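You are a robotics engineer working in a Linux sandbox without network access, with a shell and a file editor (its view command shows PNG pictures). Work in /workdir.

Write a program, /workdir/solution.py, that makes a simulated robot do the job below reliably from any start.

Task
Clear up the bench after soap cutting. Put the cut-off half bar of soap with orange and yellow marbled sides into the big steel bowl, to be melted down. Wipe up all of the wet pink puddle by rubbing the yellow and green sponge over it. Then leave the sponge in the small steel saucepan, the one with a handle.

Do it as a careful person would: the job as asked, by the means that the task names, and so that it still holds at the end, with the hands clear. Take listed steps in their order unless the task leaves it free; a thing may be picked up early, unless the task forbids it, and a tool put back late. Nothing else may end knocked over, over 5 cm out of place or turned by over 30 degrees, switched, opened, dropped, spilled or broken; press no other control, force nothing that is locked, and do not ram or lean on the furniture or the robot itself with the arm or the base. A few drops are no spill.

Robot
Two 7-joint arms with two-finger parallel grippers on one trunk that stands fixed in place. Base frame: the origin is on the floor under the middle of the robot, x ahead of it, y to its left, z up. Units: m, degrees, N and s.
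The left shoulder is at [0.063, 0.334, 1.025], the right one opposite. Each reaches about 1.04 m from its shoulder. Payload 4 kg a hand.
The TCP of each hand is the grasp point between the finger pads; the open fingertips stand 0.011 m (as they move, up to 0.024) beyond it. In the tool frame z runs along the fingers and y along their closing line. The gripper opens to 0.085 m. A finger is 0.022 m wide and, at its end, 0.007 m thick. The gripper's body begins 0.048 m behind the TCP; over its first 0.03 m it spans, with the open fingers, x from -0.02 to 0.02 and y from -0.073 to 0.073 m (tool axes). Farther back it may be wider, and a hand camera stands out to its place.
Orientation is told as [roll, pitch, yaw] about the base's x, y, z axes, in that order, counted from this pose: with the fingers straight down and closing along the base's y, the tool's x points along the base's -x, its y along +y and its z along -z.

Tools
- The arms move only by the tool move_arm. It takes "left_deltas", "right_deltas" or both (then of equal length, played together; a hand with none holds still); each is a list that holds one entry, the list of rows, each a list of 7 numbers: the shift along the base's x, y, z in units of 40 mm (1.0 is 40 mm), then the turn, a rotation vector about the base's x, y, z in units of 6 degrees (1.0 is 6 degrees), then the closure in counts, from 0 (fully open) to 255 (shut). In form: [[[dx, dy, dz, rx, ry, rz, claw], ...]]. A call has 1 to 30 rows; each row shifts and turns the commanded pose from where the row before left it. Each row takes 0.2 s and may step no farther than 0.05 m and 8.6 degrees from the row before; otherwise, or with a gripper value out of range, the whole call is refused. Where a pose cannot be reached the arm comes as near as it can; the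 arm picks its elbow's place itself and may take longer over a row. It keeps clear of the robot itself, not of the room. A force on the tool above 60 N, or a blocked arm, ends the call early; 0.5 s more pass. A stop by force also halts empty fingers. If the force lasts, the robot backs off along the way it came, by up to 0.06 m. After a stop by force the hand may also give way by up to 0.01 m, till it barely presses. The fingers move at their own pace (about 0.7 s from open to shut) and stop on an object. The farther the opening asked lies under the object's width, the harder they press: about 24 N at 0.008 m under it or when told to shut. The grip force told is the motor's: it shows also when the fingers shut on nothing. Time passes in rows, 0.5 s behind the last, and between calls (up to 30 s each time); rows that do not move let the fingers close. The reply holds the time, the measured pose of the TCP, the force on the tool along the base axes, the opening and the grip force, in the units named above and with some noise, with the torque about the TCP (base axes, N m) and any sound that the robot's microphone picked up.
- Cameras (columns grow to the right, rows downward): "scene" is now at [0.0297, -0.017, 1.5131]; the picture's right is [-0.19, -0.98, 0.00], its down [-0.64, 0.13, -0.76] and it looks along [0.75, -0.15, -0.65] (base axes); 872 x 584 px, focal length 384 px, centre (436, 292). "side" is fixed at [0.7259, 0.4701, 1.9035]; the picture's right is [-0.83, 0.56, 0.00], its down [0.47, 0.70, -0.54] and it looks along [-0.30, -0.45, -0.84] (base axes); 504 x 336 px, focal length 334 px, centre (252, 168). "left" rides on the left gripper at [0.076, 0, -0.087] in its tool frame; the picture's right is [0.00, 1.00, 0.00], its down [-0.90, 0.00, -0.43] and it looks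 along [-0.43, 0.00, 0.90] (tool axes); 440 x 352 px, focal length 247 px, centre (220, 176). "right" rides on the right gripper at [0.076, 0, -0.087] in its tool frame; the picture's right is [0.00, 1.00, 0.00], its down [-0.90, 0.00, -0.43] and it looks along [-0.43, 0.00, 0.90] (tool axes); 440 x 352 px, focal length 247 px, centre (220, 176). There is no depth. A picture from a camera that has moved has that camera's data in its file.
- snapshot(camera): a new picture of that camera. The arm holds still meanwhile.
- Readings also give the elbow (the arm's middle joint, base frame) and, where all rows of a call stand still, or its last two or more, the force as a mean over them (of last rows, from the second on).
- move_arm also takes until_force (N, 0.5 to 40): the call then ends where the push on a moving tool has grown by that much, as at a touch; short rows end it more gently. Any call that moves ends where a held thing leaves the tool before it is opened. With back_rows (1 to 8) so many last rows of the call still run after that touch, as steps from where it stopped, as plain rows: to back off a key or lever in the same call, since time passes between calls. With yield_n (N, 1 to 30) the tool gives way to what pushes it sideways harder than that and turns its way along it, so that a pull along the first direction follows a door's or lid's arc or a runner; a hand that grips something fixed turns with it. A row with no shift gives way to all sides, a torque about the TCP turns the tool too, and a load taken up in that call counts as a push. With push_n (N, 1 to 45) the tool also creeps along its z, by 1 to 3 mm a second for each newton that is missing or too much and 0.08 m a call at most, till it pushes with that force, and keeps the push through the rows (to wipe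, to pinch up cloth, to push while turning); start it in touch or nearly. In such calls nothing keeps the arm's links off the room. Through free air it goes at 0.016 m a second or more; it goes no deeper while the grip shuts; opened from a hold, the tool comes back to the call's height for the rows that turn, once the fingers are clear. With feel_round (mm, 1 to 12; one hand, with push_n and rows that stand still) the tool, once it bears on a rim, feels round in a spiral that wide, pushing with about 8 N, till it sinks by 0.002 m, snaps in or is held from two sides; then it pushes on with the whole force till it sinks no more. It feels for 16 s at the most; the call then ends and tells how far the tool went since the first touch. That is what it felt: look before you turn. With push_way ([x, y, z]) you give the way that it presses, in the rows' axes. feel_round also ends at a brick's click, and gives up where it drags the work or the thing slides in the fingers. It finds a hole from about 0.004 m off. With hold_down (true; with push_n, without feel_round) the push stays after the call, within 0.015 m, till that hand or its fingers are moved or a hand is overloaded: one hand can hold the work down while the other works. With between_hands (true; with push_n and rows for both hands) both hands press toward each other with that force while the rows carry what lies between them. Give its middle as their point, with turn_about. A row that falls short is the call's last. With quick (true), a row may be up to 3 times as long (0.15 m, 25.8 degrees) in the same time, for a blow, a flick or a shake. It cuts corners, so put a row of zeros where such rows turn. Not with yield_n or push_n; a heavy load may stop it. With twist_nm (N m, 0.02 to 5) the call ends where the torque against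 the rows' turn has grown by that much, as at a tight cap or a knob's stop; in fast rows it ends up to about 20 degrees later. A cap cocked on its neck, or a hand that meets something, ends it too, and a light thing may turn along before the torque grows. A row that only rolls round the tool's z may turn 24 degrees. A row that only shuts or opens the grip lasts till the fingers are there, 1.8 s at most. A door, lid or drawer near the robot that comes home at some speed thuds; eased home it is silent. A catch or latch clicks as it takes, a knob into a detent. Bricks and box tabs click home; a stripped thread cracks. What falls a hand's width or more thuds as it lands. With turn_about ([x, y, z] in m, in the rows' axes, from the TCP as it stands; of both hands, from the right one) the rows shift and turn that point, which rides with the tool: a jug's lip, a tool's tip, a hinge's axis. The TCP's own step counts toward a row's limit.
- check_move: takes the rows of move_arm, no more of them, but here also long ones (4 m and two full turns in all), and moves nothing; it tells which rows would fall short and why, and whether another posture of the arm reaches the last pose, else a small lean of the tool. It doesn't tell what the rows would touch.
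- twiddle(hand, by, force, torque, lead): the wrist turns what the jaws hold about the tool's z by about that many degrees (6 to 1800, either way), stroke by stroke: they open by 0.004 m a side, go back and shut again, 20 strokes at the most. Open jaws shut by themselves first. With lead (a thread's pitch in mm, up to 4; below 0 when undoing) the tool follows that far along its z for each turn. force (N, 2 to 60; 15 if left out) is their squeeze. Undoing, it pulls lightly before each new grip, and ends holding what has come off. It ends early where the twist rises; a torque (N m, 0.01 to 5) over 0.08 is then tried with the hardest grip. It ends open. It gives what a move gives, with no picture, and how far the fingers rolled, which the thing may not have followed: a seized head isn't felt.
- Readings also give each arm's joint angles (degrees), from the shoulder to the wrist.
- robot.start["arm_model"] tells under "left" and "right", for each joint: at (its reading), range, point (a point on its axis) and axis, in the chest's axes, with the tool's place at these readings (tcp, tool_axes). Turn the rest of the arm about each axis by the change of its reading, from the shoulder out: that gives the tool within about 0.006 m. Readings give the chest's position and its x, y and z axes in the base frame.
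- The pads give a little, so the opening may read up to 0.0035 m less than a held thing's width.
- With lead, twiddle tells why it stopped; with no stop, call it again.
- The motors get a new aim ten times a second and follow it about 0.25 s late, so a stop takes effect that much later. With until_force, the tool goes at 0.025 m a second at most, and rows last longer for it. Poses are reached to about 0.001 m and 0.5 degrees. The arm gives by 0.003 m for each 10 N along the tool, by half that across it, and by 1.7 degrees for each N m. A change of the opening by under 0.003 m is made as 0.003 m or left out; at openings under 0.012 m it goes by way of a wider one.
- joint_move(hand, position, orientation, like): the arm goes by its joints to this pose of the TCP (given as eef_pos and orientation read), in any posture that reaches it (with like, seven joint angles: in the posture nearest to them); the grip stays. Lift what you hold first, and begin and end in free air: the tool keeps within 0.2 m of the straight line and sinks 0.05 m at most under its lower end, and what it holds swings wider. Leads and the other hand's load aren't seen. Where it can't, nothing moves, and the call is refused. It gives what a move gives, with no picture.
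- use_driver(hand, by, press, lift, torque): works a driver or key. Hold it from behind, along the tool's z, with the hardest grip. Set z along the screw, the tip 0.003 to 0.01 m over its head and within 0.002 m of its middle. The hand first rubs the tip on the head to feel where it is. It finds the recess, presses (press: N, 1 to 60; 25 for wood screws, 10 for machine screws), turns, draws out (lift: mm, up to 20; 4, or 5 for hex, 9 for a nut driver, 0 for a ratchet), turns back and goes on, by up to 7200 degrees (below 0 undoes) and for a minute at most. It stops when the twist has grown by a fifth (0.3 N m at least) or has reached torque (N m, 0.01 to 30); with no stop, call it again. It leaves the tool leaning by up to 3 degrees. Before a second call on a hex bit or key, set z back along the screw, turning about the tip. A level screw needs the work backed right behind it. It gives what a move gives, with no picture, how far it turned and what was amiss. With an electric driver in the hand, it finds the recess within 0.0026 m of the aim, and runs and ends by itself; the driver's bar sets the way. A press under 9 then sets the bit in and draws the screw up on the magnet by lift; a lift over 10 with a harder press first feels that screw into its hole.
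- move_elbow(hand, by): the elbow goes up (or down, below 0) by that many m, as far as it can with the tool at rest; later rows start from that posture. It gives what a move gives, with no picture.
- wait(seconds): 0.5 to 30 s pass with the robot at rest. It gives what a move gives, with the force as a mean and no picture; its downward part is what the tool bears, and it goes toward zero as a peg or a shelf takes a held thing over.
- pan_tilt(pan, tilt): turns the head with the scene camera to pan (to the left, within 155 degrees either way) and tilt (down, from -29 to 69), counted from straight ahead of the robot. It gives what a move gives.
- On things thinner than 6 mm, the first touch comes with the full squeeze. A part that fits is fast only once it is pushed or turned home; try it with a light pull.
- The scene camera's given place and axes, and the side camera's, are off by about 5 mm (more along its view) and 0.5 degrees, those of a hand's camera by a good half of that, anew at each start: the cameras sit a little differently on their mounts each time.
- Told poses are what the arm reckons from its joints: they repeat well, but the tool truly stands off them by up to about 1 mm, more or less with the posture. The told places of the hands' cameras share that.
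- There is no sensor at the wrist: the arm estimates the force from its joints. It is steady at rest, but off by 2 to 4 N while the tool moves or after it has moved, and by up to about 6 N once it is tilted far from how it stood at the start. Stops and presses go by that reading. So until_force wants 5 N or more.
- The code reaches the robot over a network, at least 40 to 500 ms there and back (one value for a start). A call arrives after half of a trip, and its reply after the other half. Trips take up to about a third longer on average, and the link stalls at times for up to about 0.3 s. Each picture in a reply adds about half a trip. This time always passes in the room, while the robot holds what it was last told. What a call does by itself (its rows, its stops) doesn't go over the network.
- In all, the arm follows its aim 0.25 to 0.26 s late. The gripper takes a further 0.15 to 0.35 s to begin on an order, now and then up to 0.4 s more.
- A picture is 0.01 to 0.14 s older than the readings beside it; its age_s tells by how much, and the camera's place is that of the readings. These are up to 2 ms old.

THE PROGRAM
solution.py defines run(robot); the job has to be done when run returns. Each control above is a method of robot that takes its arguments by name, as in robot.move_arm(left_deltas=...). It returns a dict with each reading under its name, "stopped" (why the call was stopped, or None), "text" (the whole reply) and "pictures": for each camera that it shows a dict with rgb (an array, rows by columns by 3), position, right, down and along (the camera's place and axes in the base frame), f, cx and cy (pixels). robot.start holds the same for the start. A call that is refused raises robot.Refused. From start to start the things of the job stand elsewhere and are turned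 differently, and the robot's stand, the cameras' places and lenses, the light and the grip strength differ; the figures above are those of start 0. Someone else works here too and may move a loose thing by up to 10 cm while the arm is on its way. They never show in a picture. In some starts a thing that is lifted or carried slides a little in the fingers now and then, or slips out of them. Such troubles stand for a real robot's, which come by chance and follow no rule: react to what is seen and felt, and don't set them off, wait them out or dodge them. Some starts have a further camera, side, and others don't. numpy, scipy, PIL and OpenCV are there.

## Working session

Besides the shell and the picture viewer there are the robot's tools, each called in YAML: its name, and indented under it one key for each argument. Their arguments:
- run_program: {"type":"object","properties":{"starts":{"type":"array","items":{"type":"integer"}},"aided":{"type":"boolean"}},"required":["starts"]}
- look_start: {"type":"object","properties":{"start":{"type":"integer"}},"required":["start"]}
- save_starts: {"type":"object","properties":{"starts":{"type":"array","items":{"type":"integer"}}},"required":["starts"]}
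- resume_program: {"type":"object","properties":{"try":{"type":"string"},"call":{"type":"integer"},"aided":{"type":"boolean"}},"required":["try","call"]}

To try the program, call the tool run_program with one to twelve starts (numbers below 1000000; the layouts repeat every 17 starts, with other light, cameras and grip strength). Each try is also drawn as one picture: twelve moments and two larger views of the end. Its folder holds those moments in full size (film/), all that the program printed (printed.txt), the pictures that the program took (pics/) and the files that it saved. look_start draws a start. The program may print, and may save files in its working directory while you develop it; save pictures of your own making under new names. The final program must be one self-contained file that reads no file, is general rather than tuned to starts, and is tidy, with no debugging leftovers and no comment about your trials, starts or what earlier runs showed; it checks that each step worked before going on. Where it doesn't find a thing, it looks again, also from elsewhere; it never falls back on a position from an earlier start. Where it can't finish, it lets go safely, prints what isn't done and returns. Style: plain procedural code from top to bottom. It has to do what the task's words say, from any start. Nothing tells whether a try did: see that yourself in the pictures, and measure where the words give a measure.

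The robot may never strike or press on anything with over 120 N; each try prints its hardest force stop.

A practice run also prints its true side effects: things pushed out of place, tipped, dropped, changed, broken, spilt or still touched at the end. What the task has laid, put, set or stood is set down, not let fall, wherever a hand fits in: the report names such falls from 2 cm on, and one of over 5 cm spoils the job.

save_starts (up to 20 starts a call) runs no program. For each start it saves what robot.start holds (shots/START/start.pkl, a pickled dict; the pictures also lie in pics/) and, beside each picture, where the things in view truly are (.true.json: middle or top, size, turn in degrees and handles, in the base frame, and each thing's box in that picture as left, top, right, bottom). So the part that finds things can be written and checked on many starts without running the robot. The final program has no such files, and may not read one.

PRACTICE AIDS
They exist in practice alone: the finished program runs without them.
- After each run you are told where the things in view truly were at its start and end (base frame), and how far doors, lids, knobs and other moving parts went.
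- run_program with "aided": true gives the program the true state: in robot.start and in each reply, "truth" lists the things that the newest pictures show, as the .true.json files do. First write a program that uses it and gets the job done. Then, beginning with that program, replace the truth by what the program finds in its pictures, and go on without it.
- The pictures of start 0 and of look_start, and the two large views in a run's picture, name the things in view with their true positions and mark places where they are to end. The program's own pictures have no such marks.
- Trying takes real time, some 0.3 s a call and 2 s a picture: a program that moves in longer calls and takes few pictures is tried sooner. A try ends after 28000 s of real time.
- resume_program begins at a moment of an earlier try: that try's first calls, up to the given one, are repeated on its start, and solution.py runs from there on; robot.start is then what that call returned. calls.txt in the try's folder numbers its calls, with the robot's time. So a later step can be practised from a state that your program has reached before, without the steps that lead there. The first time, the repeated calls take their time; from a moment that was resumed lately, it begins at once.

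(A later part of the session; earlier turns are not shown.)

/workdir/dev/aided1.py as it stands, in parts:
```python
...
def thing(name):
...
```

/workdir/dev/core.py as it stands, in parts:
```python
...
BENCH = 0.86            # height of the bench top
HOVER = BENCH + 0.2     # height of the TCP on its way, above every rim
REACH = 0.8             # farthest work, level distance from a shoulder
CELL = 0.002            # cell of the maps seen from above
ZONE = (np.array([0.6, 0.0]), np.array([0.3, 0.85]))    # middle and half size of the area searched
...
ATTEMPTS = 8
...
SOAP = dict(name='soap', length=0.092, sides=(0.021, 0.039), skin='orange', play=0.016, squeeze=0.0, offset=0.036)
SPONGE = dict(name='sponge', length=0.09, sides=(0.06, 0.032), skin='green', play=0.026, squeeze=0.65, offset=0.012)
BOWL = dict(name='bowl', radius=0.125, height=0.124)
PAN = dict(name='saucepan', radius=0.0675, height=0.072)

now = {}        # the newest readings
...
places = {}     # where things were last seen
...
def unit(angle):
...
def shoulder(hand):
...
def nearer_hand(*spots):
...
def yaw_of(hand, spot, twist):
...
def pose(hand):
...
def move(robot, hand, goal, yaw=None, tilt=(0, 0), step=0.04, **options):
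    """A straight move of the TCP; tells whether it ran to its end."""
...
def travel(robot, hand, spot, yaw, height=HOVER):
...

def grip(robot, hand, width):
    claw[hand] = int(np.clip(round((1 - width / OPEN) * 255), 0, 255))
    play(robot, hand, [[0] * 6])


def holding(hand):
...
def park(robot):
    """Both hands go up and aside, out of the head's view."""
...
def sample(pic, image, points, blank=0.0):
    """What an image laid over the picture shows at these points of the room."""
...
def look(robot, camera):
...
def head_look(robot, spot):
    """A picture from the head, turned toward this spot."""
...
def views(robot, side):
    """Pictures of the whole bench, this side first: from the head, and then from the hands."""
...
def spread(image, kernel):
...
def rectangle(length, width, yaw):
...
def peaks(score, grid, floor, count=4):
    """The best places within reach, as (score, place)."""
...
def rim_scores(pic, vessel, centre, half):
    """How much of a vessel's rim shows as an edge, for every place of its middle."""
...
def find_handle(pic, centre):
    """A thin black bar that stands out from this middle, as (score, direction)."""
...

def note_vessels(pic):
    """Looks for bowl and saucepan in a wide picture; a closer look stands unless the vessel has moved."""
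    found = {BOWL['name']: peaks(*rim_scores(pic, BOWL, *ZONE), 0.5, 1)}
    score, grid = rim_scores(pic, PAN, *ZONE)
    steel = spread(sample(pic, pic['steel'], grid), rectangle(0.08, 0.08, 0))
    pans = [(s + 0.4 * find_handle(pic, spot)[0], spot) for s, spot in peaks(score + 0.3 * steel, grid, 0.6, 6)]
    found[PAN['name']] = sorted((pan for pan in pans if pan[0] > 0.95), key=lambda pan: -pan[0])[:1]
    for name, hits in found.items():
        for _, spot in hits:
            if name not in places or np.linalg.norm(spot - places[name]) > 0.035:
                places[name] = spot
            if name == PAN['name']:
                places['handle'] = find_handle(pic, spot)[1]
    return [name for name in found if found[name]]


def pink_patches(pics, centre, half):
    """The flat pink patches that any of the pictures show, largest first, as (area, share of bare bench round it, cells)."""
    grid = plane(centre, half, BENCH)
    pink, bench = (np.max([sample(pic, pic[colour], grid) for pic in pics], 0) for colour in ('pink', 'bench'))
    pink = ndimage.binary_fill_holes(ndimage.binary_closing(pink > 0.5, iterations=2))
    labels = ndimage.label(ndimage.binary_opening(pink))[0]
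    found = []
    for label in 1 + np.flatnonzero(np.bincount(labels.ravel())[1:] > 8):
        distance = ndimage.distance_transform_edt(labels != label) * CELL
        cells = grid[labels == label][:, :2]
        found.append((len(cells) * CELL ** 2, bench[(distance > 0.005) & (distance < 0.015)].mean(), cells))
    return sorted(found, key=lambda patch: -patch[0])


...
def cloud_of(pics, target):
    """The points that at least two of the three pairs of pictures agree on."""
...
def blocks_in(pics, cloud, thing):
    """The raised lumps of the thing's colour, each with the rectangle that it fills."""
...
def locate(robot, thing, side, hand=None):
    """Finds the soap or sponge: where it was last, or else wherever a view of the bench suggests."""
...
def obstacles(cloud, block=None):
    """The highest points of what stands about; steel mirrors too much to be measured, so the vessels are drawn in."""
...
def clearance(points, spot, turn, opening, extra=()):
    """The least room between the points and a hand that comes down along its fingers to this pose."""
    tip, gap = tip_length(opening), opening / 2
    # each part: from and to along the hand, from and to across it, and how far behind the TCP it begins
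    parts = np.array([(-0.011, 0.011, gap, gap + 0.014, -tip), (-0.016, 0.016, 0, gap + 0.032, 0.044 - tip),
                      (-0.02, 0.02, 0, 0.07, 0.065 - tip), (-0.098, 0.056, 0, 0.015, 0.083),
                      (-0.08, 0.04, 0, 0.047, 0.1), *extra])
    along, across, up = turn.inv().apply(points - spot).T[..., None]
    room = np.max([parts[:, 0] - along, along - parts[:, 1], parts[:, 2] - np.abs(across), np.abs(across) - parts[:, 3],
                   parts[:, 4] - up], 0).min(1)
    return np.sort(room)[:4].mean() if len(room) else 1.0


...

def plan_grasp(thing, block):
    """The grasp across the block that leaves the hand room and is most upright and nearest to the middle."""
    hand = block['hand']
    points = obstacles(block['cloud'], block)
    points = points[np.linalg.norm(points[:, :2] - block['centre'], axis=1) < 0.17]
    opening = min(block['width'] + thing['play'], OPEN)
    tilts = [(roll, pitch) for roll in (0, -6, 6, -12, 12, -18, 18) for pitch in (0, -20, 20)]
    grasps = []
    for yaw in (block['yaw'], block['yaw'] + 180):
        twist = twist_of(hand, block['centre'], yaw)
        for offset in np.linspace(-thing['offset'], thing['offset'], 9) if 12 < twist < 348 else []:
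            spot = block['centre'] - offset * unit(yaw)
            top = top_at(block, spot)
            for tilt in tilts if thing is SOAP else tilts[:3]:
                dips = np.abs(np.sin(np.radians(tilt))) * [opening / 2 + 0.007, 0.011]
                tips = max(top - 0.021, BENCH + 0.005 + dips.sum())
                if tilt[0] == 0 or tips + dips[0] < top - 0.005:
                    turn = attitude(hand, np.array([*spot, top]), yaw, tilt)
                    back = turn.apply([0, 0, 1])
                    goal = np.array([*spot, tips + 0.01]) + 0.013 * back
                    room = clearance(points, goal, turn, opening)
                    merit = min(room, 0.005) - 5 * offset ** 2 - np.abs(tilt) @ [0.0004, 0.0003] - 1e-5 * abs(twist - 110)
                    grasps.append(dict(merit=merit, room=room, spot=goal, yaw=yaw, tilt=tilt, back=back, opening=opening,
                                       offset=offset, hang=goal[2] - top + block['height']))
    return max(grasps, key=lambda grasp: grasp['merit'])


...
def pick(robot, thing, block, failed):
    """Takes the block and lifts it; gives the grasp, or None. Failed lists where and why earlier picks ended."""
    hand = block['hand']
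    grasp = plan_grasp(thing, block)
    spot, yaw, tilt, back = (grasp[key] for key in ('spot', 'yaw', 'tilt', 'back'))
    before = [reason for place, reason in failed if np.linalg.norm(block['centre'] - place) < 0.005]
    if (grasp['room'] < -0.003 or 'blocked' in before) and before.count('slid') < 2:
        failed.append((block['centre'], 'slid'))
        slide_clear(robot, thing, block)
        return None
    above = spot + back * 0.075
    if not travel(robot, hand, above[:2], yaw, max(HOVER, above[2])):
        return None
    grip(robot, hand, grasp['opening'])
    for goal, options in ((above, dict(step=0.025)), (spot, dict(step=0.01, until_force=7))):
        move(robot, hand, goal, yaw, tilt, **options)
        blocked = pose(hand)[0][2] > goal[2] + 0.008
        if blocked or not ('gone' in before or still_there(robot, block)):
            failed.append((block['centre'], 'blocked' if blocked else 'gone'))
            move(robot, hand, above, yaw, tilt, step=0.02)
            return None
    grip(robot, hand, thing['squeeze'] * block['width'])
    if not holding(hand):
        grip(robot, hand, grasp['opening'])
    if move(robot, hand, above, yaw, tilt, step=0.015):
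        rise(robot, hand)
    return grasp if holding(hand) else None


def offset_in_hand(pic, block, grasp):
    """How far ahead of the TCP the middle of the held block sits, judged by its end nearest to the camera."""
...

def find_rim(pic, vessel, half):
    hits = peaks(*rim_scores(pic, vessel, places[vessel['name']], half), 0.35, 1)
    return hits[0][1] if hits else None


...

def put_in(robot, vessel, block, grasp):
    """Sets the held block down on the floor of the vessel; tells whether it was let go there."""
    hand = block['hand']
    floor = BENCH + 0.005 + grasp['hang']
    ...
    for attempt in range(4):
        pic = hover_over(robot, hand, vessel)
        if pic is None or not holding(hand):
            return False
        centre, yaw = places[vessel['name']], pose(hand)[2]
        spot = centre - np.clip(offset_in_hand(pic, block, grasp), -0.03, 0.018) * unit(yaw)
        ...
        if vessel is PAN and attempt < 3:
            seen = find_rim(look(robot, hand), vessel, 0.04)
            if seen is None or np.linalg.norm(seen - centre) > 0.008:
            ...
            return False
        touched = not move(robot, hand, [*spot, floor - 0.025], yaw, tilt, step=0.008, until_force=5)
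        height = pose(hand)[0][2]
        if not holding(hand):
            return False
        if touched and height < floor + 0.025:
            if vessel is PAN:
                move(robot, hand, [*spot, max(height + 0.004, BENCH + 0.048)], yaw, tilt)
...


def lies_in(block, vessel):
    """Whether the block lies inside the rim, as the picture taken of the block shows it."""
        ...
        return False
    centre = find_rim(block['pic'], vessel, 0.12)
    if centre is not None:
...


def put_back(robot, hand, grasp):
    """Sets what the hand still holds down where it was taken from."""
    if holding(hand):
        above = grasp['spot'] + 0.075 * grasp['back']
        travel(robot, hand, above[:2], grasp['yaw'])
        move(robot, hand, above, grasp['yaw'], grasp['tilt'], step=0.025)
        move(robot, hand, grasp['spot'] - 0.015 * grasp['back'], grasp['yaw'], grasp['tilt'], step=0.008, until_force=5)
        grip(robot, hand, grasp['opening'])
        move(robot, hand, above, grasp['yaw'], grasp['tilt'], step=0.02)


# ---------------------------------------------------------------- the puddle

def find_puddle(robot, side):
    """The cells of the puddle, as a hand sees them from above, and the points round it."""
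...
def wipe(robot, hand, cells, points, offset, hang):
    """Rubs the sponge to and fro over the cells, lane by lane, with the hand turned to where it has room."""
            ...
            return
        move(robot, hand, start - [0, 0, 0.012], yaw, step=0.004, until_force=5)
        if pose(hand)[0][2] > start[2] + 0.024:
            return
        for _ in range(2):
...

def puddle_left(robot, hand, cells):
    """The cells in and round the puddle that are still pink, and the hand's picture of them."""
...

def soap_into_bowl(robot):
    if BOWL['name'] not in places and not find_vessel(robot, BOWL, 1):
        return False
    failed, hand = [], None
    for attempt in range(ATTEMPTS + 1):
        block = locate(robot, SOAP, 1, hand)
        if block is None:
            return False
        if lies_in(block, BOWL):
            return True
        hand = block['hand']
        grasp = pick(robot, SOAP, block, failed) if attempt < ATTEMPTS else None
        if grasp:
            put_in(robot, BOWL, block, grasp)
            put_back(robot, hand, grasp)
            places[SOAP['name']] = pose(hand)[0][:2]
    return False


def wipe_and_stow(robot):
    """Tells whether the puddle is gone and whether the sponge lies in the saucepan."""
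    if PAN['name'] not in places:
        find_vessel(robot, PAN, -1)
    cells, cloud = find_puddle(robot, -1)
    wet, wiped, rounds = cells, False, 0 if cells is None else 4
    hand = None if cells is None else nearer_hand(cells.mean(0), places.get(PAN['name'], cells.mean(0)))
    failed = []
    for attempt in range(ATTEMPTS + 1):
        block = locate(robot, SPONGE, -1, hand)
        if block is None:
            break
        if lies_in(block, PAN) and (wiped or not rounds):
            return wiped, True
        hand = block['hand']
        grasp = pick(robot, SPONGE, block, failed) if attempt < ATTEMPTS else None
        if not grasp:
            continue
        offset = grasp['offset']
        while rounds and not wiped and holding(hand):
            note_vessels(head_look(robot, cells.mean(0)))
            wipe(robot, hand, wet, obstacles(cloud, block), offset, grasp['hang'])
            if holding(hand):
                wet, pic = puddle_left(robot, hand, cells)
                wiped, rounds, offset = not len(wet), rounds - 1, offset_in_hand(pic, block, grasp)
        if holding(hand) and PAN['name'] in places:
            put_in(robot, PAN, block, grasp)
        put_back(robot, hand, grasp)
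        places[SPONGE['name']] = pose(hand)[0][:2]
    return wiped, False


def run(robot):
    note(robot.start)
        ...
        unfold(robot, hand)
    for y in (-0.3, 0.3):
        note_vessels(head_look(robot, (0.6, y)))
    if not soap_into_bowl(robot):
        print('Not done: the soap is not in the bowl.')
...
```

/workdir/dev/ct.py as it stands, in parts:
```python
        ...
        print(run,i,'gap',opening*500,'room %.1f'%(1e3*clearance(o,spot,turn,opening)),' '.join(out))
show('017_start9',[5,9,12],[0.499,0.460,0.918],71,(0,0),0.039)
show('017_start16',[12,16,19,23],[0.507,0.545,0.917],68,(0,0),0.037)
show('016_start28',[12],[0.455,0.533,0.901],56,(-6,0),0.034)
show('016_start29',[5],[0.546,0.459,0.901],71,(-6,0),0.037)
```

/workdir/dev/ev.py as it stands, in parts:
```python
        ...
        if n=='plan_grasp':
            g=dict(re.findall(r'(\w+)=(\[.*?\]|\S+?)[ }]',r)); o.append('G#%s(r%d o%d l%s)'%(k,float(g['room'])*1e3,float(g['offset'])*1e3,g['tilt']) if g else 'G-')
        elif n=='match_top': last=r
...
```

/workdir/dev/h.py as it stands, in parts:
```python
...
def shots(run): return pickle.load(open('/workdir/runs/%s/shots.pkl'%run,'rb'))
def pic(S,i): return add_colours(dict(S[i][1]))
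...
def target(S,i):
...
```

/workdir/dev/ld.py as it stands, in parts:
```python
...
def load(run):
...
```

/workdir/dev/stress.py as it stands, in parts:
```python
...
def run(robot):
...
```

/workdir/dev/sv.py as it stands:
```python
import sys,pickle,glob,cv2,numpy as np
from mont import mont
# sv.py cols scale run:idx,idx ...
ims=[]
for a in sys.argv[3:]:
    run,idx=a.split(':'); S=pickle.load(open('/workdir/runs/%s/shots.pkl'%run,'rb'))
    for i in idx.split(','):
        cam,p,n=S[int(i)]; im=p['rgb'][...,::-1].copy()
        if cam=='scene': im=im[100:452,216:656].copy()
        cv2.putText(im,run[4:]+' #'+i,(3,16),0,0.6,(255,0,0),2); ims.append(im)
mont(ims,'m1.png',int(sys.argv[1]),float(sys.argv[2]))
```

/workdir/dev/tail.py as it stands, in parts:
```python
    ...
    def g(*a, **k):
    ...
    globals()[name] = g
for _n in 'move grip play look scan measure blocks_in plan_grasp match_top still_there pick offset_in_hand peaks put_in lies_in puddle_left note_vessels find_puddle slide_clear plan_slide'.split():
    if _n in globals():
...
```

```bash
cd /workdir/dev && cat > ves.py <<'E'
from h import *
import json,os
from multiprocessing import Pool
def truth(s):
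    T={}
    for f in glob.glob('/workdir/shots/%d/pics/*.true.json'%(s%17)):
        j=json.load(open(f)); j=j if isinstance(j,list) else j.get('things',j)
        for t in j: T.setdefault(t['name'],t)
    p=T['milk pan']
    return np.array(T['steel mixing bowl']['centre'][:2]),np.array(p['centre'][:2])-.075*unit(p['yaw'])
def one(run):
    S=shots(run); B,P=truth(int(run.split('start')[1])); out=[]
    for i,(cam,_,n) in enumerate(S[:62]):
        if cam!='scene': continue
        p=pic(S,i)
        b=[(s,np.linalg.norm(c-B)) for s,c in peaks(*rim_scores(p,BOWL,*ZONE),.3,3)]
        score,grid=rim_scores(p,PAN,*ZONE); steel=spread(sample(p,p['steel'],grid),rectangle(.08,.08,0))
        q=[(s+.4*find_handle(p,c)[0],np.linalg.norm(c-P)) for s,c in peaks(score+.3*steel,grid,.6,6)]
        out.append((run,i,b,q))
    return out
if __name__=='__main__':
    runs=[os.path.basename(d) for d in sorted(glob.glob('/workdir/runs/01[567]_*'))]
    R=sum(Pool(2).map(one,runs),[]); pickle.dump(R,open('ves.pkl','wb'))
    for k,name in((2,'bowl'),(3,'pan')):
        for first in (1,0):
            rr=[r for r in R if (r[1]==0)==first]
            t=[max([s for s,d in r[k] if d<.04],default=0) for r in rr]; f=[max([s for s,d in r[k] if d>=.04],default=0) for r in rr]
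            print(name,first,'true',np.percentile(t,[0,5,25,50,100]).round(2),'false',np.percentile(f,[50,75,90,97,100]).round(2),'err',np.percentile([d for r in rr for s,d in r[k] if d<.04],[50,90,100]).round(3))
E
time python3 ves.py; python3 - <<'E'
import glob,re,numpy as np
B=[];P=[]
for f in glob.glob('/workdir/runs/01[4567]_*/out.txt'):
    L=open(f).read().split('\n')
    for a,b in zip(L,L[1:]):
        m=re.search(r'peaks\[\] -> \[\[([\d.]+) \[(\S+) (\S+)\]\]\]$',a)
        if m and re.search('offset_in_hand|lies_in|move',b) :
            (P if float(m[3])<-.15 else B).append((float(m[1]),b.split()[2][:6]))
for n,X in(('bowl',B),('pan',P)):
    for k in sorted({x[1] for x in X}): v=[x[0] for x in X if x[1]==k]; print(n,k,len(v),np.percentile(v,[0,10,50,100]).round(2))
E
```

```text
bowl 1 true [0.66 0.67 0.69 0.71 0.78] false [0.35 0.37 0.41 0.42 0.42] err [0.012 0.021 0.021]
bowl 0 true [0.6  0.65 0.69 0.71 0.78] false [0.35 0.37 0.4  0.42 0.43] err [0.012 0.02  0.027]
pan 1 true [0.96 1.07 1.15 1.22 1.32] false [0.77 0.85 0.89 0.97 0.99] err [0.01  0.018 0.035]
pan 0 true [0.   0.   0.75 1.12 1.32] false [0.79 0.84 0.89 0.98 0.98] err [0.01  0.02  0.037]
bowl lies_i 31 [0.35 0.53 0.57 0.66]
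bowl move[[ 2 [0.55 0.55 0.56 0.57]
bowl offset 26 [0.42 0.43 0.46 0.51]
pan lies_i 32 [0.5  0.61 0.67 0.78]
pan move[[ 31 [0.53 0.55 0.6  0.66]
pan offset 25 [0.54 0.58 0.68 0.75]
real	0m38.187s
user	1m7.011s
sys	0m2.451s
```

```bash
cd /workdir/dev && cat > ves2.py <<'E'
from ves import *
def one(run):
    S=shots(run); B,P=truth(int(run.split('start')[1])); out=[]
    for i,(cam,_,n) in enumerate(S[:70]):
        if cam=='scene': continue
        e=np.array(n[cam+'_eef_pos'])
        if e[2]<1.05: continue
        p=pic(S,i)
        for v,T in((BOWL,B),(PAN,P)):
            score,grid=rim_scores(p,v,e[:2],.15)
            r=v['radius']; steel=spread(sample(p,p['steel'],grid),rectangle(1.2*r,1.2*r,0))
            for s,c in peaks(score.copy(),grid,.2,3):
                ij=np.round((c-grid[0,0,:2])/CELL).astype(int)
                out.append((run,i,v['name'],s,steel[ij[1],ij[0]],np.linalg.norm(c-T),np.linalg.norm(e[:2]-T),n[cam+'_width']))
    return out
if __name__=='__main__':
    runs=[os.path.basename(d) for d in sorted(glob.glob('/workdir/runs/01[567]_*'))]
    R=sum(Pool(2).map(one,runs),[]); pickle.dump(R,open('ves2.pkl','wb'))
    for name in('bowl','saucepan'):
        for lab,f in(('true held',lambda r:r[5]<.02 and r[6]<.07 and r[7]<.08),('true open',lambda r:r[5]<.02 and r[6]<.07 and r[7]>.08),('false',lambda r:r[5]>.03)):
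            X=np.array([r[3:6] for r in R if r[2]==name and f(r)]); q=[0,5,50,100] if lab!='false' else [50,90,99,100]
            print(name,lab,len(X),'rim',np.percentile(X[:,0],q).round(2),'steel',np.percentile(X[:,1],q).round(2),'sum',np.percentile(X[:,0]+.3*X[:,1],q).round(2),'err',np.percentile(X[:,2],q).round(3))
E
time python3 ves2.py
```

```text
bowl true held 26 rim [0.42 0.43 0.46 0.51] steel [0.53 0.55 0.73 0.8 ] sum [0.59 0.62 0.68 0.74] err [0.002 0.003 0.006 0.014]
bowl true open 78 rim [0.49 0.54 0.62 0.71] steel [0.32 0.65 0.85 0.93] sum [0.69 0.78 0.87 0.94] err [0.    0.003 0.008 0.013]
bowl false 804 rim [0.25 0.32 0.38 0.43] steel [0.28 0.63 0.94 0.99] sum [0.34 0.49 0.57 0.59] err [0.396 0.674 0.859 0.907]
saucepan true held 25 rim [0.53 0.57 0.67 0.74] steel [0.52 0.71 0.84 0.94] sum [0.74 0.76 0.92 1.  ] err [0.001 0.001 0.004 0.011]
saucepan true open 76 rim [0.58 0.61 0.69 0.77] steel [0.11 0.17 0.22 1.  ] sum [0.66 0.67 0.76 0.94] err [0.001 0.002 0.004 0.01 ]
saucepan false 1419 rim [0.26 0.32 0.4  0.44] steel [0.46 0.96 1.   1.  ] sum [0.42 0.56 0.62 0.67] err [0.573 0.991 1.133 1.246]
real	0m25.645s
user	0m47.744s
sys	0m2.556s
```

```bash
cd /workdir/dev && grep -E " #(10|11|12|13|14) " ../runs/017_start2/out.txt | grep -v "1.080\]" | cut -c1-200 | head -24; echo; grep -E " #(10|11|12|2[1-3]) " ../runs/017_start4/out.txt | grep -v "1.080\]" | cut -c1-200 | head -40; python3 sv.py 4 0.75 017_start2:10,12,13,14 017_start4:10,12,15,21,22,23,26,28
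```

```text
  47.6 #10 scan[[0.466 0.339]] -> [[{} {} {}] arr(65834, 3)]
  47.6 #10 blocks_in[] -> [{centre=[0.436 0.371] yaw=5 length=0.081 width=0.040 top=0.885}]
  47.6 #10 measure[[0.466 0.339]] -> {centre=[0.436 0.371] yaw=5 length=0.092 width=0.040 top=0.881}
  47.6 #10 lies_in[] -> False
  47.6 #10 plan_grasp[] -> {room=0.013 spot=[0.427 0.370 0.888] yaw=185 tilt=[0 0] opening=0.056 offset=-0.009}
  52.2 #10 move[[0.427 0.370 1.060] 185] -> True at [0.428 0.370 1.060] [   0.    0. -175.] F[1. 2. 2.] w0.085 f0 
  53.8 #10 grip[0.056] -> None at [0.428 0.370 1.061] [  -0.   -0. -175.] F[1. 3. 2.] w0.056 f0 
  55.4 #10 move[[0.427 0.370 0.963] 185 [0 0]] -> True at [0.427 0.369 0.962] [  -0.   -0. -175.] F[-1.  2.  4.] w0.056 f0 
  55.4 #11 match_top[] -> [0.502 [0.432 0.371] 5]
  55.4 #11 still_there[] -> True
  59.7 #11 move[[0.427 0.370 0.888] 185 [0 0]] -> True at [0.426 0.370 0.888] [   0.    0. -175.] F[0. 0. 2.] w0.056 f0 
  59.7 #12 match_top[] -> [0.506 [0.434 0.371] 5]
  59.7 #12 still_there[] -> True
  61.9 #12 grip[0.000] -> None at [0.426 0.370 0.889] [   0.    0. -175.] F[1. 0. 2.] w0.038 f38 
  63.7 #12 move[[0.427 0.370 0.963] 185 [0 0]] -> True at [0.427 0.368 0.963] [  -0.    0. -175.] F[ 0.  2. -1.] w0.038 f38 
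  65.2 #12 move[[0.427 0.368 1.060]] -> True at [0.427 0.369 1.060] [  -0.    0. -175.] F[-1.  0. -0.] w0.038 f38 
  65.2 #12 pick[] -> {room=0.013 spot=[0.427 0.370 0.888] yaw=185 tilt=[0 0] opening=0.056 offset=-0.009}
  68.8 #12 move[[0.557 0.083 1.090] 83.573] -> True at [0.557 0.082 1.089] [ 0. -0. 83.] F[0. 1. 2.] w0.038 f38 
  68.8 #13 peaks[] -> [[0.416 [0.566 0.092]]]
  68.8 #13 offset_in_hand[] -> 0.000
  70.4 #13 move[[0.566 0.092 1.070] 83.300 [0 0.000]] -> True at [0.566 0.092 1.071] [ 0.  0. 83.] F[2. 2. 1.] w0.038 f38 
  71.6 #13 move[[0.566 0.092 1.032] 83.300 [0 0.000]] -> True at [0.566 0.092 1.032] [ 0.  0. 83.] F[1. 1. 0.] w0.038 f38 
  77.1 #13 move[[0.566 0.092 0.868] 83.300 [0 0.000]] -> False at [0.566 0.092 0.923] [ 0.  0. 83.] F[-0. -1.  1.] w0.038 f38 stopped in row 15 (left hand): the force on the tool changed by as muc
  79.1 #13 move[[0.566 0.092 1.060]] -> True at [0.566 0.092 1.061] [ 0. -0. 83.] F[ 0.  1. -1.] w0.038 f38 

  41.3 #10 scan[[0.486 0.332]] -> [[{} {} {}] arr(50800, 3)]
  41.3 #10 blocks_in[] -> [{centre=[0.485 0.339] yaw=77 length=0.085 width=0.020 top=0.953}]
  41.3 #10 measure[[0.486 0.332]] -> {centre=[0.485 0.339] yaw=77 length=0.092 width=0.020 top=0.953}
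  41.3 #10 peaks[] -> []
  41.3 #10 lies_in[] -> False
  41.3 #10 plan_grasp[] -> {room=0.017 spot=[0.485 0.339 0.956] yaw=77 tilt=[0 0] opening=0.036 offset=0.000}
  43.2 #10 move[[0.485 0.339 1.060] 77] -> True at [0.485 0.339 1.060] [ 0.  0. 77.] F[-2.  2.  0.] w0.085 f0 
  44.8 #10 grip[0.036] -> None at [0.485 0.338 1.060] [-0.  0. 77.] F[0. 1. 1.] w0.036 f0 
  45.9 #10 move[[0.485 0.339 1.031] 77 [0 0]] -> True at [0.485 0.338 1.030] [ 0.  0. 77.] F[-1.  0.  0.] w0.036 f0 
  45.9 #11 match_top[] -> [0.883 [0.485 0.339] 77]
  45.9 #11 still_there[] -> True
  49.7 #11 move[[0.485 0.339 0.956] 77 [0 0]] -> True at [0.485 0.340 0.956] [ 0.  0. 77.] F[1. 0. 1.] w0.036 f0 
  49.7 #12 match_top[] -> [0.863 [0.485 0.339] 77]
  49.7 #12 still_there[] -> True
  51.4 #12 grip[0.000] -> None at [0.485 0.340 0.957] [-0.  0. 77.] F[ 1. -0.  2.] w0.022 f31 
  53.2 #12 move[[0.485 0.339 1.031] 77 [0 0]] -> False at [0.485 0.339 1.030] [ 0. -0. 77.] F[0. 0. 1.] w0.000 f24 stopped in row 5 (left hand): the held thing left the tool; the comman
  53.2 #12 pick[] -> None
  54.2 #12 move[[0.485 0.339 1.060]] -> True at [0.485 0.339 1.061] [ 0. -0. 77.] F[ 0.  0. -1.] w0.000 f24 
  56.1 #12 grip[0.085] -> None at [0.485 0.339 1.060] [-0.  0. 77.] F[ 1.  1. -0.] w0.085 f0 
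  75.7 #21 scan[[0.460 0.401]] -> [[{} {} {}] arr(48831, 3)]
  75.7 #21 blocks_in[] -> [{centre=[0.453 0.405] yaw=27 length=0.083 width=0.037 top=0.886}]
  75.7 #21 measure[[0.485 0.339]] -> {centre=[0.453 0.405] yaw=27 length=0.092 width=0.037 top=0.881}
  75.7 #21 lies_in[] -> False
  75.7 #21 plan_grasp[] -> {room=0.005 spot=[0.436 0.398 0.891] yaw=207 tilt=[6 0] opening=0.053 offset=-0.018}
  78.5 #21 move[[0.432 0.405 1.060] 207] -> True at [0.431 0.406 1.060] [   0.    0. -153.] F[0. 0. 0.] w0.085 f0 
  80.0 #21 grip[0.053] -> None at [0.431 0.406 1.060] [   0.    0. -153.] F[0. 0. 0.] w0.053 f0 
  81.4 #21 move[[0.432 0.405 0.966] 207 [6 0]] -> True at [0.433 0.405 0.966] [   6.   -0. -153.] F[0. 2. 1.] w0.053 f0 
  81.4 #22 match_top[] -> [0.634 [0.451 0.403] 30]
  81.4 #22 still_there[] -> True
  85.3 #22 move[[0.436 0.398 0.891] 207 [6 0]] -> True at [0.436 0.398 0.891] [   6.    0. -153.] F[-2.  0.  1.] w0.053 f0 
  85.3 #23 match_top[] -> [0.605 [0.449 0.403] 39]
  85.3 #23 still_there[] -> False
  87.0 #23 move[[0.432 0.405 0.966] 207 [6 0]] -> True at [0.432 0.405 0.966] [   6.    0. -153.] F[-0. -0. -0.] w0.053 f0 
  87.0 #23 pick[] -> None
  88.4 #23 move[[0.432 0.405 1.060]] -> True at [0.432 0.405 1.061] [  -0.    0. -153.] F[-1.  1.  1.] w0.053 f0 
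  89.7 #23 grip[0.085] -> None at [0.432 0.405 1.061] [  -0.   -0. -153.] F[-1.  0.  0.] w0.085 f0 
```

View /workdir/dev/m1.png

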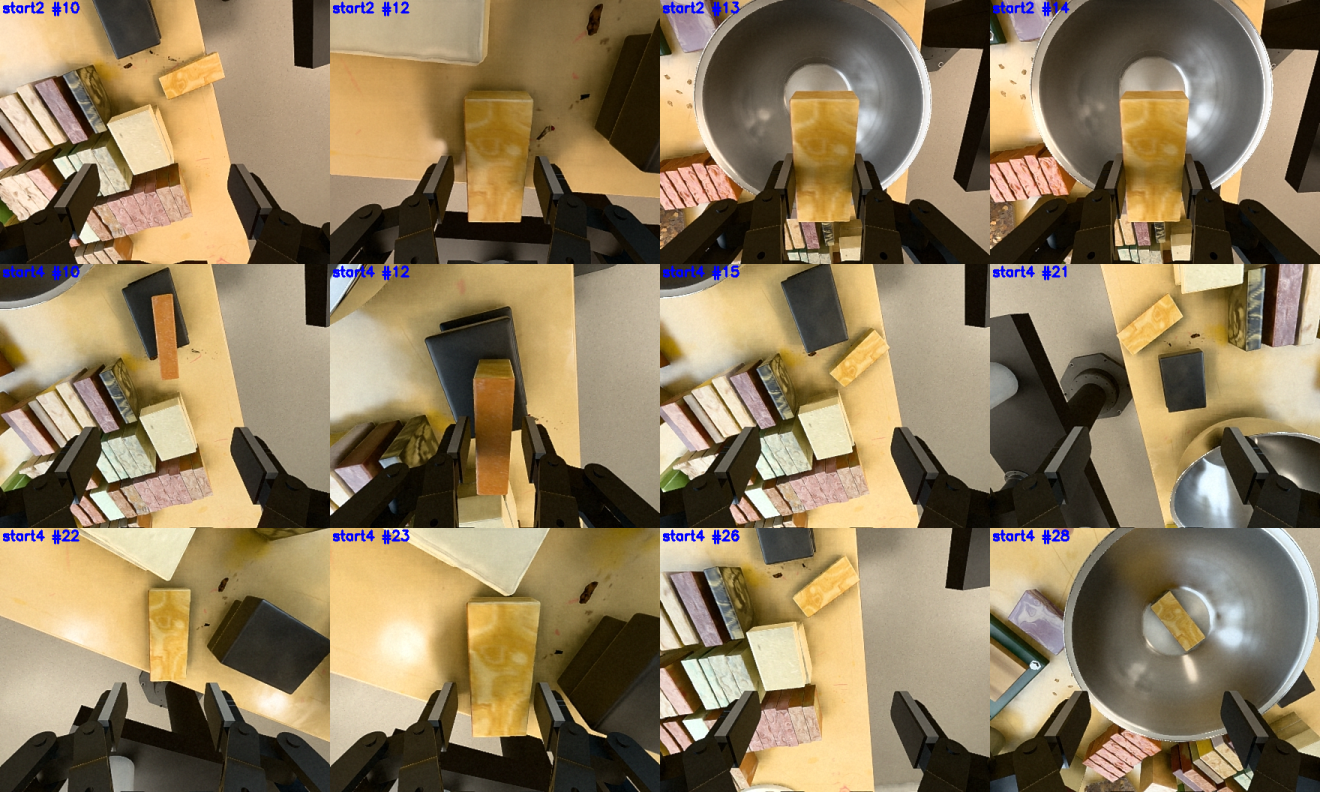

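```bash
cd /workdir/dev && python3 - <<'E'
s=open('core.py').read()
def rep(a,b):
    global s
    assert s.count(a)==1,(s.count(a),a)
    s=s.replace(a,b)
def between(a,b,new):
    global s
    i=s.index(a); j=s.index(b,i); s=s[:i]+new+s[j:]

rep("""BOWL = dict(name='bowl', radius=0.125, height=0.124)
PAN = dict(name='saucepan', radius=0.0675, height=0.072)
""","""# wide, close: the least score of a vessel in a picture from the head and from a hand above it
BOWL = dict(name='bowl', radius=0.125, height=0.124, wide=0.5, close=0.35)
PAN = dict(name='saucepan', radius=0.0675, height=0.072, wide=0.85, close=0.46)
""")
between("def note_vessels(pic):","def pink_patches(",'''def spot_vessel(pic, vessel):
    """A rim of the vessel's size; the saucepan's also has steel in it and a handle on it."""
    score, grid = rim_scores(pic, vessel, *ZONE)
    if vessel is BOWL:
        return peaks(score, grid, vessel['wide'])
    steel = spread(sample(pic, pic['steel'], grid), rectangle(0.08, 0.08, 0))
    hits = [(rim + 0.4 * find_handle(pic, spot)[0], spot) for rim, spot in peaks(score + 0.3 * steel, grid, 0.6, 6)]
    return sorted((hit for hit in hits if hit[0] > vessel['wide']), key=lambda hit: -hit[0])


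def note_vessel(pic, vessel, spot):
    places[vessel['name']] = spot
    if vessel is PAN:
        places['handle'] = find_handle(pic, spot)[1]


def follow_vessels(pic):
    """Notes the new place of a vessel that someone has moved."""
    for vessel in (BOWL, PAN):
        last = places.get(vessel['name'])
        if last is not None:
            near = [spot for _, spot in spot_vessel(pic, vessel) if np.linalg.norm(spot - last) < 0.14]
            if near and all(np.linalg.norm(spot - last) > 0.04 for spot in near):
                note_vessel(pic, vessel, near[0])


''')
s=s.replace('note_vessels(','follow_vessels(')
rep("""    parts = np.array([(-0.011, 0.011, gap, gap + 0.014, -tip), (-0.016, 0.016, 0, gap + 0.032, 0.044 - tip),
                      (-0.02, 0.02, 0, 0.07, 0.065 - tip), (-0.098, 0.056, 0, 0.015, 0.083),
                      (-0.08, 0.04, 0, 0.047, 0.1), *extra])
""","""    parts = np.array([(-0.011, 0.011, gap, gap + 0.014, -tip),
                      (-0.016, 0.016, 0, gap + 0.032, 0.044 - tip),
                      (-0.016, 0.016, 0, min(gap + 0.039, 0.075), 0.052 - tip),
                      (-0.02, 0.02, 0, 0.07, 0.065 - tip),
                      (-0.098, 0.056, 0, 0.015, 0.083),
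                      (-0.08, 0.04, 0, 0.047, 0.1), *extra])
""")
rep('''def plan_grasp(thing, block):
    """The grasp across the block that leaves the hand room and is most upright and nearest to the middle."""''',
'''def plan_grasp(thing, block, wanted):
    """The grasp across the block that leaves the hand the room wanted and is most upright and nearest to the middle."""''')
rep("merit = min(room, 0.005) -","merit = min(room, wanted) -")
rep("""    grasp = plan_grasp(thing, block)
    spot, yaw, tilt, back = (grasp[key] for key in ('spot', 'yaw', 'tilt', 'back'))
    before = [reason for place, reason in failed if np.linalg.norm(block['centre'] - place) < 0.005]
    if (grasp['room'] < -0.003 or 'blocked' in before) and before.count('slid') < 2:
""","""    before = [reason for place, reason in failed if np.linalg.norm(block['centre'] - place) < 0.005]
    grasp = plan_grasp(thing, block, 0.02 if 'blocked' in before else 0.008)
    spot, yaw, tilt, back = (grasp[key] for key in ('spot', 'yaw', 'tilt', 'back'))
    if (grasp['room'] < -0.004 or before.count('blocked') > 1) and before.count('slid') < 2:
""")
between("def find_rim(pic","def put_in(",'''def find_rim(pic, vessel, half, floor):
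    """The middle of the vessel's rim, looked for round its last place, or None."""
    hits = peaks(*rim_scores(pic, vessel, places[vessel['name']], half), floor, 1)
    return hits[0][1] if hits else None


def hover_over(robot, hand, vessel):
    """Brings the hand to where its camera has the rim in view, and measures the rim from there."""
    misses = 0
    for attempt in range(4):
        spot = places[vessel['name']]
        yaw = yaw_of(hand, spot, 110 - 50 * misses)
        if misses > 1 or np.linalg.norm(spot - shoulder(hand)) > REACH + 0.05:
            break
        if not travel(robot, hand, spot + (0.05 * unit(yaw) if vessel is PAN else 0), yaw, HOVER + 0.03):
            break
        pic = look(robot, hand)
        centre = find_rim(pic, vessel, 0.12, vessel['close'])
        if centre is None:
            misses += 1
            follow_vessels(head_look(robot, spot))
            continue
        places[vessel['name']] = centre
        if np.linalg.norm(centre - spot) < 0.03:
            return pic
    return None


def find_vessel(robot, vessel, side):
    """Looks for a vessel in views of the bench, and makes sure of it from close above."""
    tried = []
    for pic in views(robot, side):
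        for _, spot in spot_vessel(pic, vessel):
            if all(np.linalg.norm(spot - old) > 0.04 for old in tried):
                tried.append(spot)
                note_vessel(pic, vessel, spot)
                park(robot)
                if hover_over(robot, nearer_hand(spot), vessel):
                    return True
                del places[vessel['name']]
    return False


''')
rep("""        pic = hover_over(robot, hand, vessel)
        if pic is None or not holding(hand):
            return False
""","""        pic = hover_over(robot, hand, vessel)
        if pic is None or not holding(hand):
            return False
""")
rep("seen = find_rim(look(robot, hand), vessel, 0.04)","seen = find_rim(look(robot, hand), vessel, 0.04, 0.35)")
rep("""        touched = not move(robot, hand, [*spot, floor - 0.025], yaw, tilt, step=0.008, until_force=5)
        height = pose(hand)[0][2]
        if not holding(hand):
            return False
        if touched and height < floor + 0.025:
""","""        touched = touch_down(robot, hand, np.array([*spot, floor]), yaw, tilt)
        height = pose(hand)[0][2]
        if not holding(hand):
            return False
        if touched and height < floor + 0.025:
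""")
rep("centre = find_rim(block['pic'], vessel, 0.12)","centre = find_rim(block['pic'], vessel, 0.12, 0.46)")
rep("""        move(robot, hand, grasp['spot'] - 0.015 * grasp['back'], grasp['yaw'], grasp['tilt'], step=0.008, until_force=5)
""","""        touch_down(robot, hand, grasp['spot'], grasp['yaw'], grasp['tilt'])
""")
rep("""        move(robot, hand, start - [0, 0, 0.012], yaw, step=0.004, until_force=5)
        if pose(hand)[0][2] > start[2] + 0.024:
""","""        touch_down(robot, hand, start, yaw, step=0.004)
        if pose(hand)[0][2] > start[2] + 0.024:
""")
rep('''def grip(robot, hand, width):''','''def touch_down(robot, hand, spot, yaw, tilt=(0, 0), step=0.008):
    """Lowers the hand until it bears on something, due at this spot; the force is noisy, so an early stop is felt for again."""
    last = np.inf
    while not move(robot, hand, spot - [0, 0, 0.02], yaw, tilt, step, until_force=5):
        height = pose(hand)[0][2]
        if height < spot[2] + 0.009 or height > last - 0.003 or not holding(hand):
            return True
        last = height
    return False


def grip(robot, hand, width):''')
between("def soap_into_bowl(robot):","def wipe_and_stow(",'''def soap_into_bowl(robot):
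    """Tells whether the soap lies in the bowl."""
    failed, hand = [], None
    for attempt in range(ATTEMPTS + 1):
        if BOWL['name'] not in places and not find_vessel(robot, BOWL, 1):
            return False
        block = locate(robot, SOAP, 1, hand)
        if block is None:
            return False
        if lies_in(block, BOWL):
            return True
        hand = block['hand']
        grasp = pick(robot, SOAP, block, failed) if attempt < ATTEMPTS else None
        if grasp:
            deliver(robot, SOAP, BOWL, block, grasp)
    return False


''')
rep('''# ---------------------------------------------------------------- the puddle
''','''def deliver(robot, thing, vessel, block, grasp):
    """Puts the held block into the vessel; failing that it goes back, and the vessel has to be found anew."""
    hand = block['hand']
    if vessel['name'] in places and holding(hand):
        put_in(robot, vessel, block, grasp)
    if holding(hand):
        put_back(robot, hand, grasp)
        places.pop(vessel['name'], None)
    places[thing['name']] = pose(hand)[0][:2]


# ---------------------------------------------------------------- the puddle
''')
between("def put_back(robot","def deliver(",'''def put_back(robot, hand, grasp):
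    """Sets what the hand holds down where it was taken from."""
    spot, yaw, tilt = (grasp[key] for key in ('spot', 'yaw', 'tilt'))
    above = spot + 0.075 * grasp['back']
    travel(robot, hand, above[:2], yaw)
    move(robot, hand, above, yaw, tilt, step=0.025)
    touch_down(robot, hand, spot, yaw, tilt)
    grip(robot, hand, grasp['opening'])
    move(robot, hand, above, yaw, tilt, step=0.02)


''')
between("def wipe_and_stow(","def run(robot)",'''def wipe_and_stow(robot):
    """Tells whether the puddle is gone and whether the sponge lies in the saucepan."""
    find_vessel(robot, PAN, -1)
    cells, cloud = find_puddle(robot, -1)
    wet, wiped, rounds = cells, False, 0 if cells is None else 4
    hand = None if cells is None else nearer_hand(cells.mean(0), places.get(PAN['name'], cells.mean(0)))
    failed = []
    for attempt in range(ATTEMPTS + 1):
        if (wiped or not rounds) and PAN['name'] not in places and not find_vessel(robot, PAN, -1):
            break
        block = locate(robot, SPONGE, -1, hand)
        if block is None:
            break
        if (wiped or not rounds) and lies_in(block, PAN):
            return wiped, True
        hand = block['hand']
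        grasp = pick(robot, SPONGE, block, failed) if attempt < ATTEMPTS else None
        if not grasp:
            continue
        offset = grasp['offset']
        while rounds and not wiped and holding(hand):
            follow_vessels(head_look(robot, cells.mean(0)))
            wipe(robot, hand, wet, obstacles(cloud, block), offset, grasp['hang'])
            if holding(hand):
                wet, pic = puddle_left(robot, hand, cells)
                wiped, rounds, offset = not len(wet), rounds - 1, offset_in_hand(pic, block, grasp)
        deliver(robot, SPONGE, PAN, block, grasp)
    return wiped, False


''')
rep("""    for y in (-0.3, 0.3):
        follow_vessels(head_look(robot, (0.6, y)))
""","")
open('core.py','w').write(s)
E
sed -i 's/note_vessels find_puddle/follow_vessels find_vessel spot_vessel find_puddle/' tail.py
cat > gr.py <<'E'
from ves import *
import re
def one(run):
    S=shots(run); out=[]; B,P=truth(int(run.split('start')[1])); places.update(bowl=B)
    for l in open('/workdir/runs/%s/out.txt'%run):
        m=re.search(r'#(\d+) plan_grasp.*room=(\S+) spot=\[(\S+) (\S+) .*tilt=(\[.*?\]) opening=(\S+) offset=(\S+)}',l)
        if not m or float(m[4])<.2: continue
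        i=int(m[1]); Ps=[pic(S,k) for k in (i-2,i-1,i)]
        bs=[b for b in blocks_in(Ps,cloud_of(Ps,target(S,i)),SOAP) if .075<b['length']<.11 and b['width']>.012]
        b=bs[0]; height=max(SOAP['sides'],key=lambda s:abs(s-b['width'])); e=b['top']-BENCH-height
        if abs(e)<.008: b.update(top=BENCH+height,points=b['points']-[0,0,e])
        b=dict(b,length=.092,height=height,hand='left')
        t=['r%d o%d l%s'%(g['room']*1e3,g['offset']*1e3,g['tilt']) for g in (plan_grasp(SOAP,b,w) for w in(.008,.02))]
        out.append('%s#%d old r%d o%d %s | %s'%(run[2:].replace('_start','/'),i,float(m[2])*1e3,float(m[7])*1e3,m[5],' | '.join(t)))
    return out
if __name__=='__main__':
    runs=['017_start9','017_start16','016_start28','016_start29','015_start14','015_start4','016_start38','017_start6','015_start13','016_start22','017_start4']
    print('\n'.join(sum(Pool(2).map(one,runs),[])))
E
python3 gr.py
```

```text
7/9#5 old r3 o0 [0 0] | r9 o17 l(-6, 0) | r17 o27 l(-12, 0)
7/9#9 old r5 o0 [-6 0] | r6 o17 l(-6, 0) | r18 o27 l(-6, -20)
7/9#16 old r6 o18 [0 0] | r7 o17 l(0, 0) | r25 o36 l(0, 0)
7/9#21 old r6 o0 [-6 0] | r6 o27 l(0, 0) | r15 o36 l(0, 0)
7/16#5 old r3 o9 [0 0] | r8 o27 l(-6, 0) | r18 o36 l(0, -20)
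7/16#12 old r4 o0 [0 0] | r5 o-18 l(0, 0) | r9 o0 l(-12, 0)
7/16#16 old r4 o-18 [0 0] | r7 o-18 l(-6, 0) | r7 o-18 l(-6, 0)
7/16#23 old r4 o0 [0 0] | r4 o-18 l(0, 0) | r12 o0 l(-18, 0)
7/16#30 old r5 o0 [0 0] | r13 o0 l(-6, 0) | r20 o0 l(-12, 0)
7/16#35 old r18 o0 [0 0] | r17 o0 l(0, 0) | r17 o0 l(0, 0)
6/28#5 old r6 o0 [0 0] | r8 o-18 l(0, 0) | r20 o-36 l(6, 0)
6/28#12 old r4 o0 [-6 0] | r7 o17 l(-12, 0) | r12 o27 l(-18, 0)
6/29#5 old r4 o0 [-6 0] | r8 o17 l(-12, 0) | r16 o36 l(0, -20)
6/29#10 old r3 o0 [-6 0] | r8 o9 l(-18, 0) | r8 o9 l(-18, 0)
5/14#5 old r8 o0 [0 0] | r9 o0 l(0, 0) | r23 o36 l(0, 0)
5/14#16 old r4 o18 [0 0] | r7 o27 l(0, 0) | r20 o9 l(-18, 0)
5/14#21 old r4 o9 [0 0] | r9 o0 l(-6, 0) | r17 o0 l(-12, 0)
5/14#26 old r5 o9 [0 0] | r7 o0 l(-6, 0) | r21 o9 l(-18, 0)
5/4#5 old r3 o0 [-6 0] | r7 o9 l(-18, 0) | r7 o9 l(-18, 0)
6/38#5 old r4 o0 [-6 0] | r9 o9 l(-12, 0) | r17 o27 l(-18, 0)
7/6#5 old r3 o9 [0 0] | r7 o17 l(-12, 0) | r17 o27 l(-6, -20)
5/13#5 old r5 o18 [-6 0] | r6 o9 l(-18, 0) | r6 o9 l(-18, 0)
5/13#13 old r20 o0 [0 0] | r15 o0 l(0, 0) | r19 o9 l(0, 0)
6/22#5 old r8 o18 [0 0] | r8 o17 l(0, 0) | r21 o36 l(0, 0)
7/4#5 old r4 o0 [-6 0] | r7 o27 l(-6, 0) | r14 o36 l(-12, 0)
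7/4#10 old r17 o0 [0 0] | r16 o0 l(0, 0) | r16 o0 l(0, 0)
7/4#21 old r5 o-18 [6 0] | r7 o27 l(6, 0) | r7 o27 l(6, 0)
7/4#26 old r6 o0 [6 0] | r5 o0 l(6, 0) | r5 o0 l(6, 0)
```

```bash
cd /workdir/dev && python3 - <<'E'
s=open('core.py').read()
a="""                    merit = min(room, wanted) - 5 * offset ** 2 - np.abs(tilt) @ [0.0004, 0.0003] - 1e-5 * abs(twist - 110)
"""
b="""                    awkward = 4 * offset ** 2 + np.square(tilt) @ [4.5e-5, 1.5e-5] + 1e-5 * abs(twist - 110)
                    merit = min(room, wanted) - awkward
"""
assert a in s
s=s.replace(a,b)
open('core.py','w').write(s)
E
python3 gr.py; cat core.py stress.py tail.py > ../solution.py
```

```text
7/9#5 old r3 o0 [0 0] | r9 o17 l(-6, 0) | r18 o27 l(-6, -20)
7/9#9 old r5 o0 [-6 0] | r6 o17 l(-6, 0) | r18 o27 l(-6, -20)
7/9#16 old r6 o18 [0 0] | r7 o17 l(0, 0) | r25 o36 l(0, 0)
7/9#21 old r6 o0 [-6 0] | r6 o27 l(0, 0) | r15 o36 l(0, 0)
7/16#5 old r3 o9 [0 0] | r8 o27 l(-6, 0) | r18 o36 l(0, -20)
7/16#12 old r4 o0 [0 0] | r5 o-18 l(0, 0) | r5 o-18 l(0, 0)
7/16#16 old r4 o-18 [0 0] | r7 o-18 l(-6, 0) | r7 o-18 l(-6, 0)
7/16#23 old r4 o0 [0 0] | r4 o-18 l(0, 0) | r4 o-18 l(0, 0)
7/16#30 old r5 o0 [0 0] | r13 o0 l(-6, 0) | r20 o0 l(-12, 0)
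7/16#35 old r18 o0 [0 0] | r17 o0 l(0, 0) | r20 o0 l(6, 0)
6/28#5 old r6 o0 [0 0] | r8 o-18 l(0, 0) | r20 o-36 l(6, 0)
6/28#12 old r4 o0 [-6 0] | r6 o27 l(-6, 0) | r6 o27 l(-6, 0)
6/29#5 old r4 o0 [-6 0] | r7 o36 l(0, 0) | r16 o36 l(0, -20)
6/29#10 old r3 o0 [-6 0] | r-1 o0 l(-6, 0) | r-1 o0 l(-6, 0)
5/14#5 old r8 o0 [0 0] | r9 o0 l(0, 0) | r23 o36 l(0, 0)
5/14#16 old r4 o18 [0 0] | r7 o27 l(0, 0) | r13 o36 l(-6, 0)
5/14#21 old r4 o9 [0 0] | r9 o0 l(-6, 0) | r17 o0 l(-12, 0)
5/14#26 old r5 o9 [0 0] | r7 o0 l(-6, 0) | r15 o9 l(-12, 0)
5/4#5 old r3 o0 [-6 0] | r1 o9 l(-6, 0) | r1 o9 l(-6, 0)
6/38#5 old r4 o0 [-6 0] | r7 o36 l(0, 0) | r18 o36 l(0, -20)
7/6#5 old r3 o9 [0 0] | r7 o27 l(-6, 0) | r17 o27 l(-6, -20)
5/13#5 old r5 o18 [-6 0] | r1 o27 l(-6, 0) | r1 o27 l(-6, 0)
5/13#13 old r20 o0 [0 0] | r15 o0 l(0, 0) | r19 o9 l(0, 0)
6/22#5 old r8 o18 [0 0] | r8 o17 l(0, 0) | r21 o36 l(0, 0)
7/4#5 old r4 o0 [-6 0] | r7 o27 l(-6, 0) | r7 o27 l(-6, 0)
7/4#10 old r17 o0 [0 0] | r16 o0 l(0, 0) | r16 o0 l(0, 0)
7/4#21 old r5 o-18 [6 0] | r7 o27 l(6, 0) | r7 o27 l(6, 0)
7/4#26 old r6 o0 [6 0] | r5 o0 l(6, 0) | r5 o0 l(6, 0)
```

```bash
cd /workdir/dev && python3 - <<'E'
s=open('core.py').read()
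def rep(a,b):
    global s
    assert s.count(a)==1,(s.count(a),a)
    s=s.replace(a,b)
rep("awkward = 4 * offset ** 2","awkward = 5 * offset ** 2")
rep("merit = min(room, wanted) - awkward","merit = min(room, 0.008 * care) + min(room, 0.003) - awkward / care")
rep('''def plan_grasp(thing, block, wanted):
    """The grasp across the block that leaves the hand the room wanted and is most upright and nearest to the middle."""''',
'''def plan_grasp(thing, block, care):
    """The most upright and central grasp across the block that leaves the hand room; more care asks for more room."""''')
rep("plan_grasp(thing, block, 0.02 if 'blocked' in before else 0.008)","plan_grasp(thing, block, 3 if 'blocked' in before else 1)")
open('core.py','w').write(s)
E
sed -i 's/for w in(.008,.02)/for w in(1,3)/' gr.py; python3 gr.py | awk 'NR%2==0'; cat core.py stress.py tail.py > ../solution.py
```

```text
7/9#9 old r5 o0 [-6 0] | r6 o17 l(-6, 0) | r26 o36 l(-12, -20)
7/9#21 old r6 o0 [-6 0] | r5 o17 l(-6, 0) | r23 o36 l(0, -20)
7/16#12 old r4 o0 [0 0] | r5 o-9 l(-6, 0) | r18 o36 l(-18, -20)
7/16#23 old r4 o0 [0 0] | r4 o-18 l(0, 0) | r17 o36 l(-18, -20)
7/16#35 old r18 o0 [0 0] | r17 o0 l(0, 0) | r23 o0 l(12, 0)
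6/28#12 old r4 o0 [-6 0] | r4 o17 l(-6, 0) | r10 o27 l(-12, 0)
6/29#10 old r3 o0 [-6 0] | r3 o9 l(-12, 0) | r8 o9 l(-18, 0)
5/14#16 old r4 o18 [0 0] | r5 o0 l(-6, 0) | r23 o36 l(-12, -20)
5/14#26 old r5 o9 [0 0] | r7 o0 l(-6, 0) | r23 o17 l(-12, -20)
6/38#5 old r4 o0 [-6 0] | r4 o9 l(-6, 0) | r21 o36 l(-12, -20)
5/13#5 old r5 o18 [-6 0] | r4 o27 l(-12, 0) | r13 o36 l(-18, -20)
6/22#5 old r8 o18 [0 0] | r8 o17 l(0, 0) | r28 o27 l(0, -20)
7/4#10 old r17 o0 [0 0] | r16 o0 l(0, 0) | r18 o17 l(-6, 0)
7/4#26 old r6 o0 [6 0] | r5 o0 l(6, 0) | r7 o-9 l(6, 20)
```

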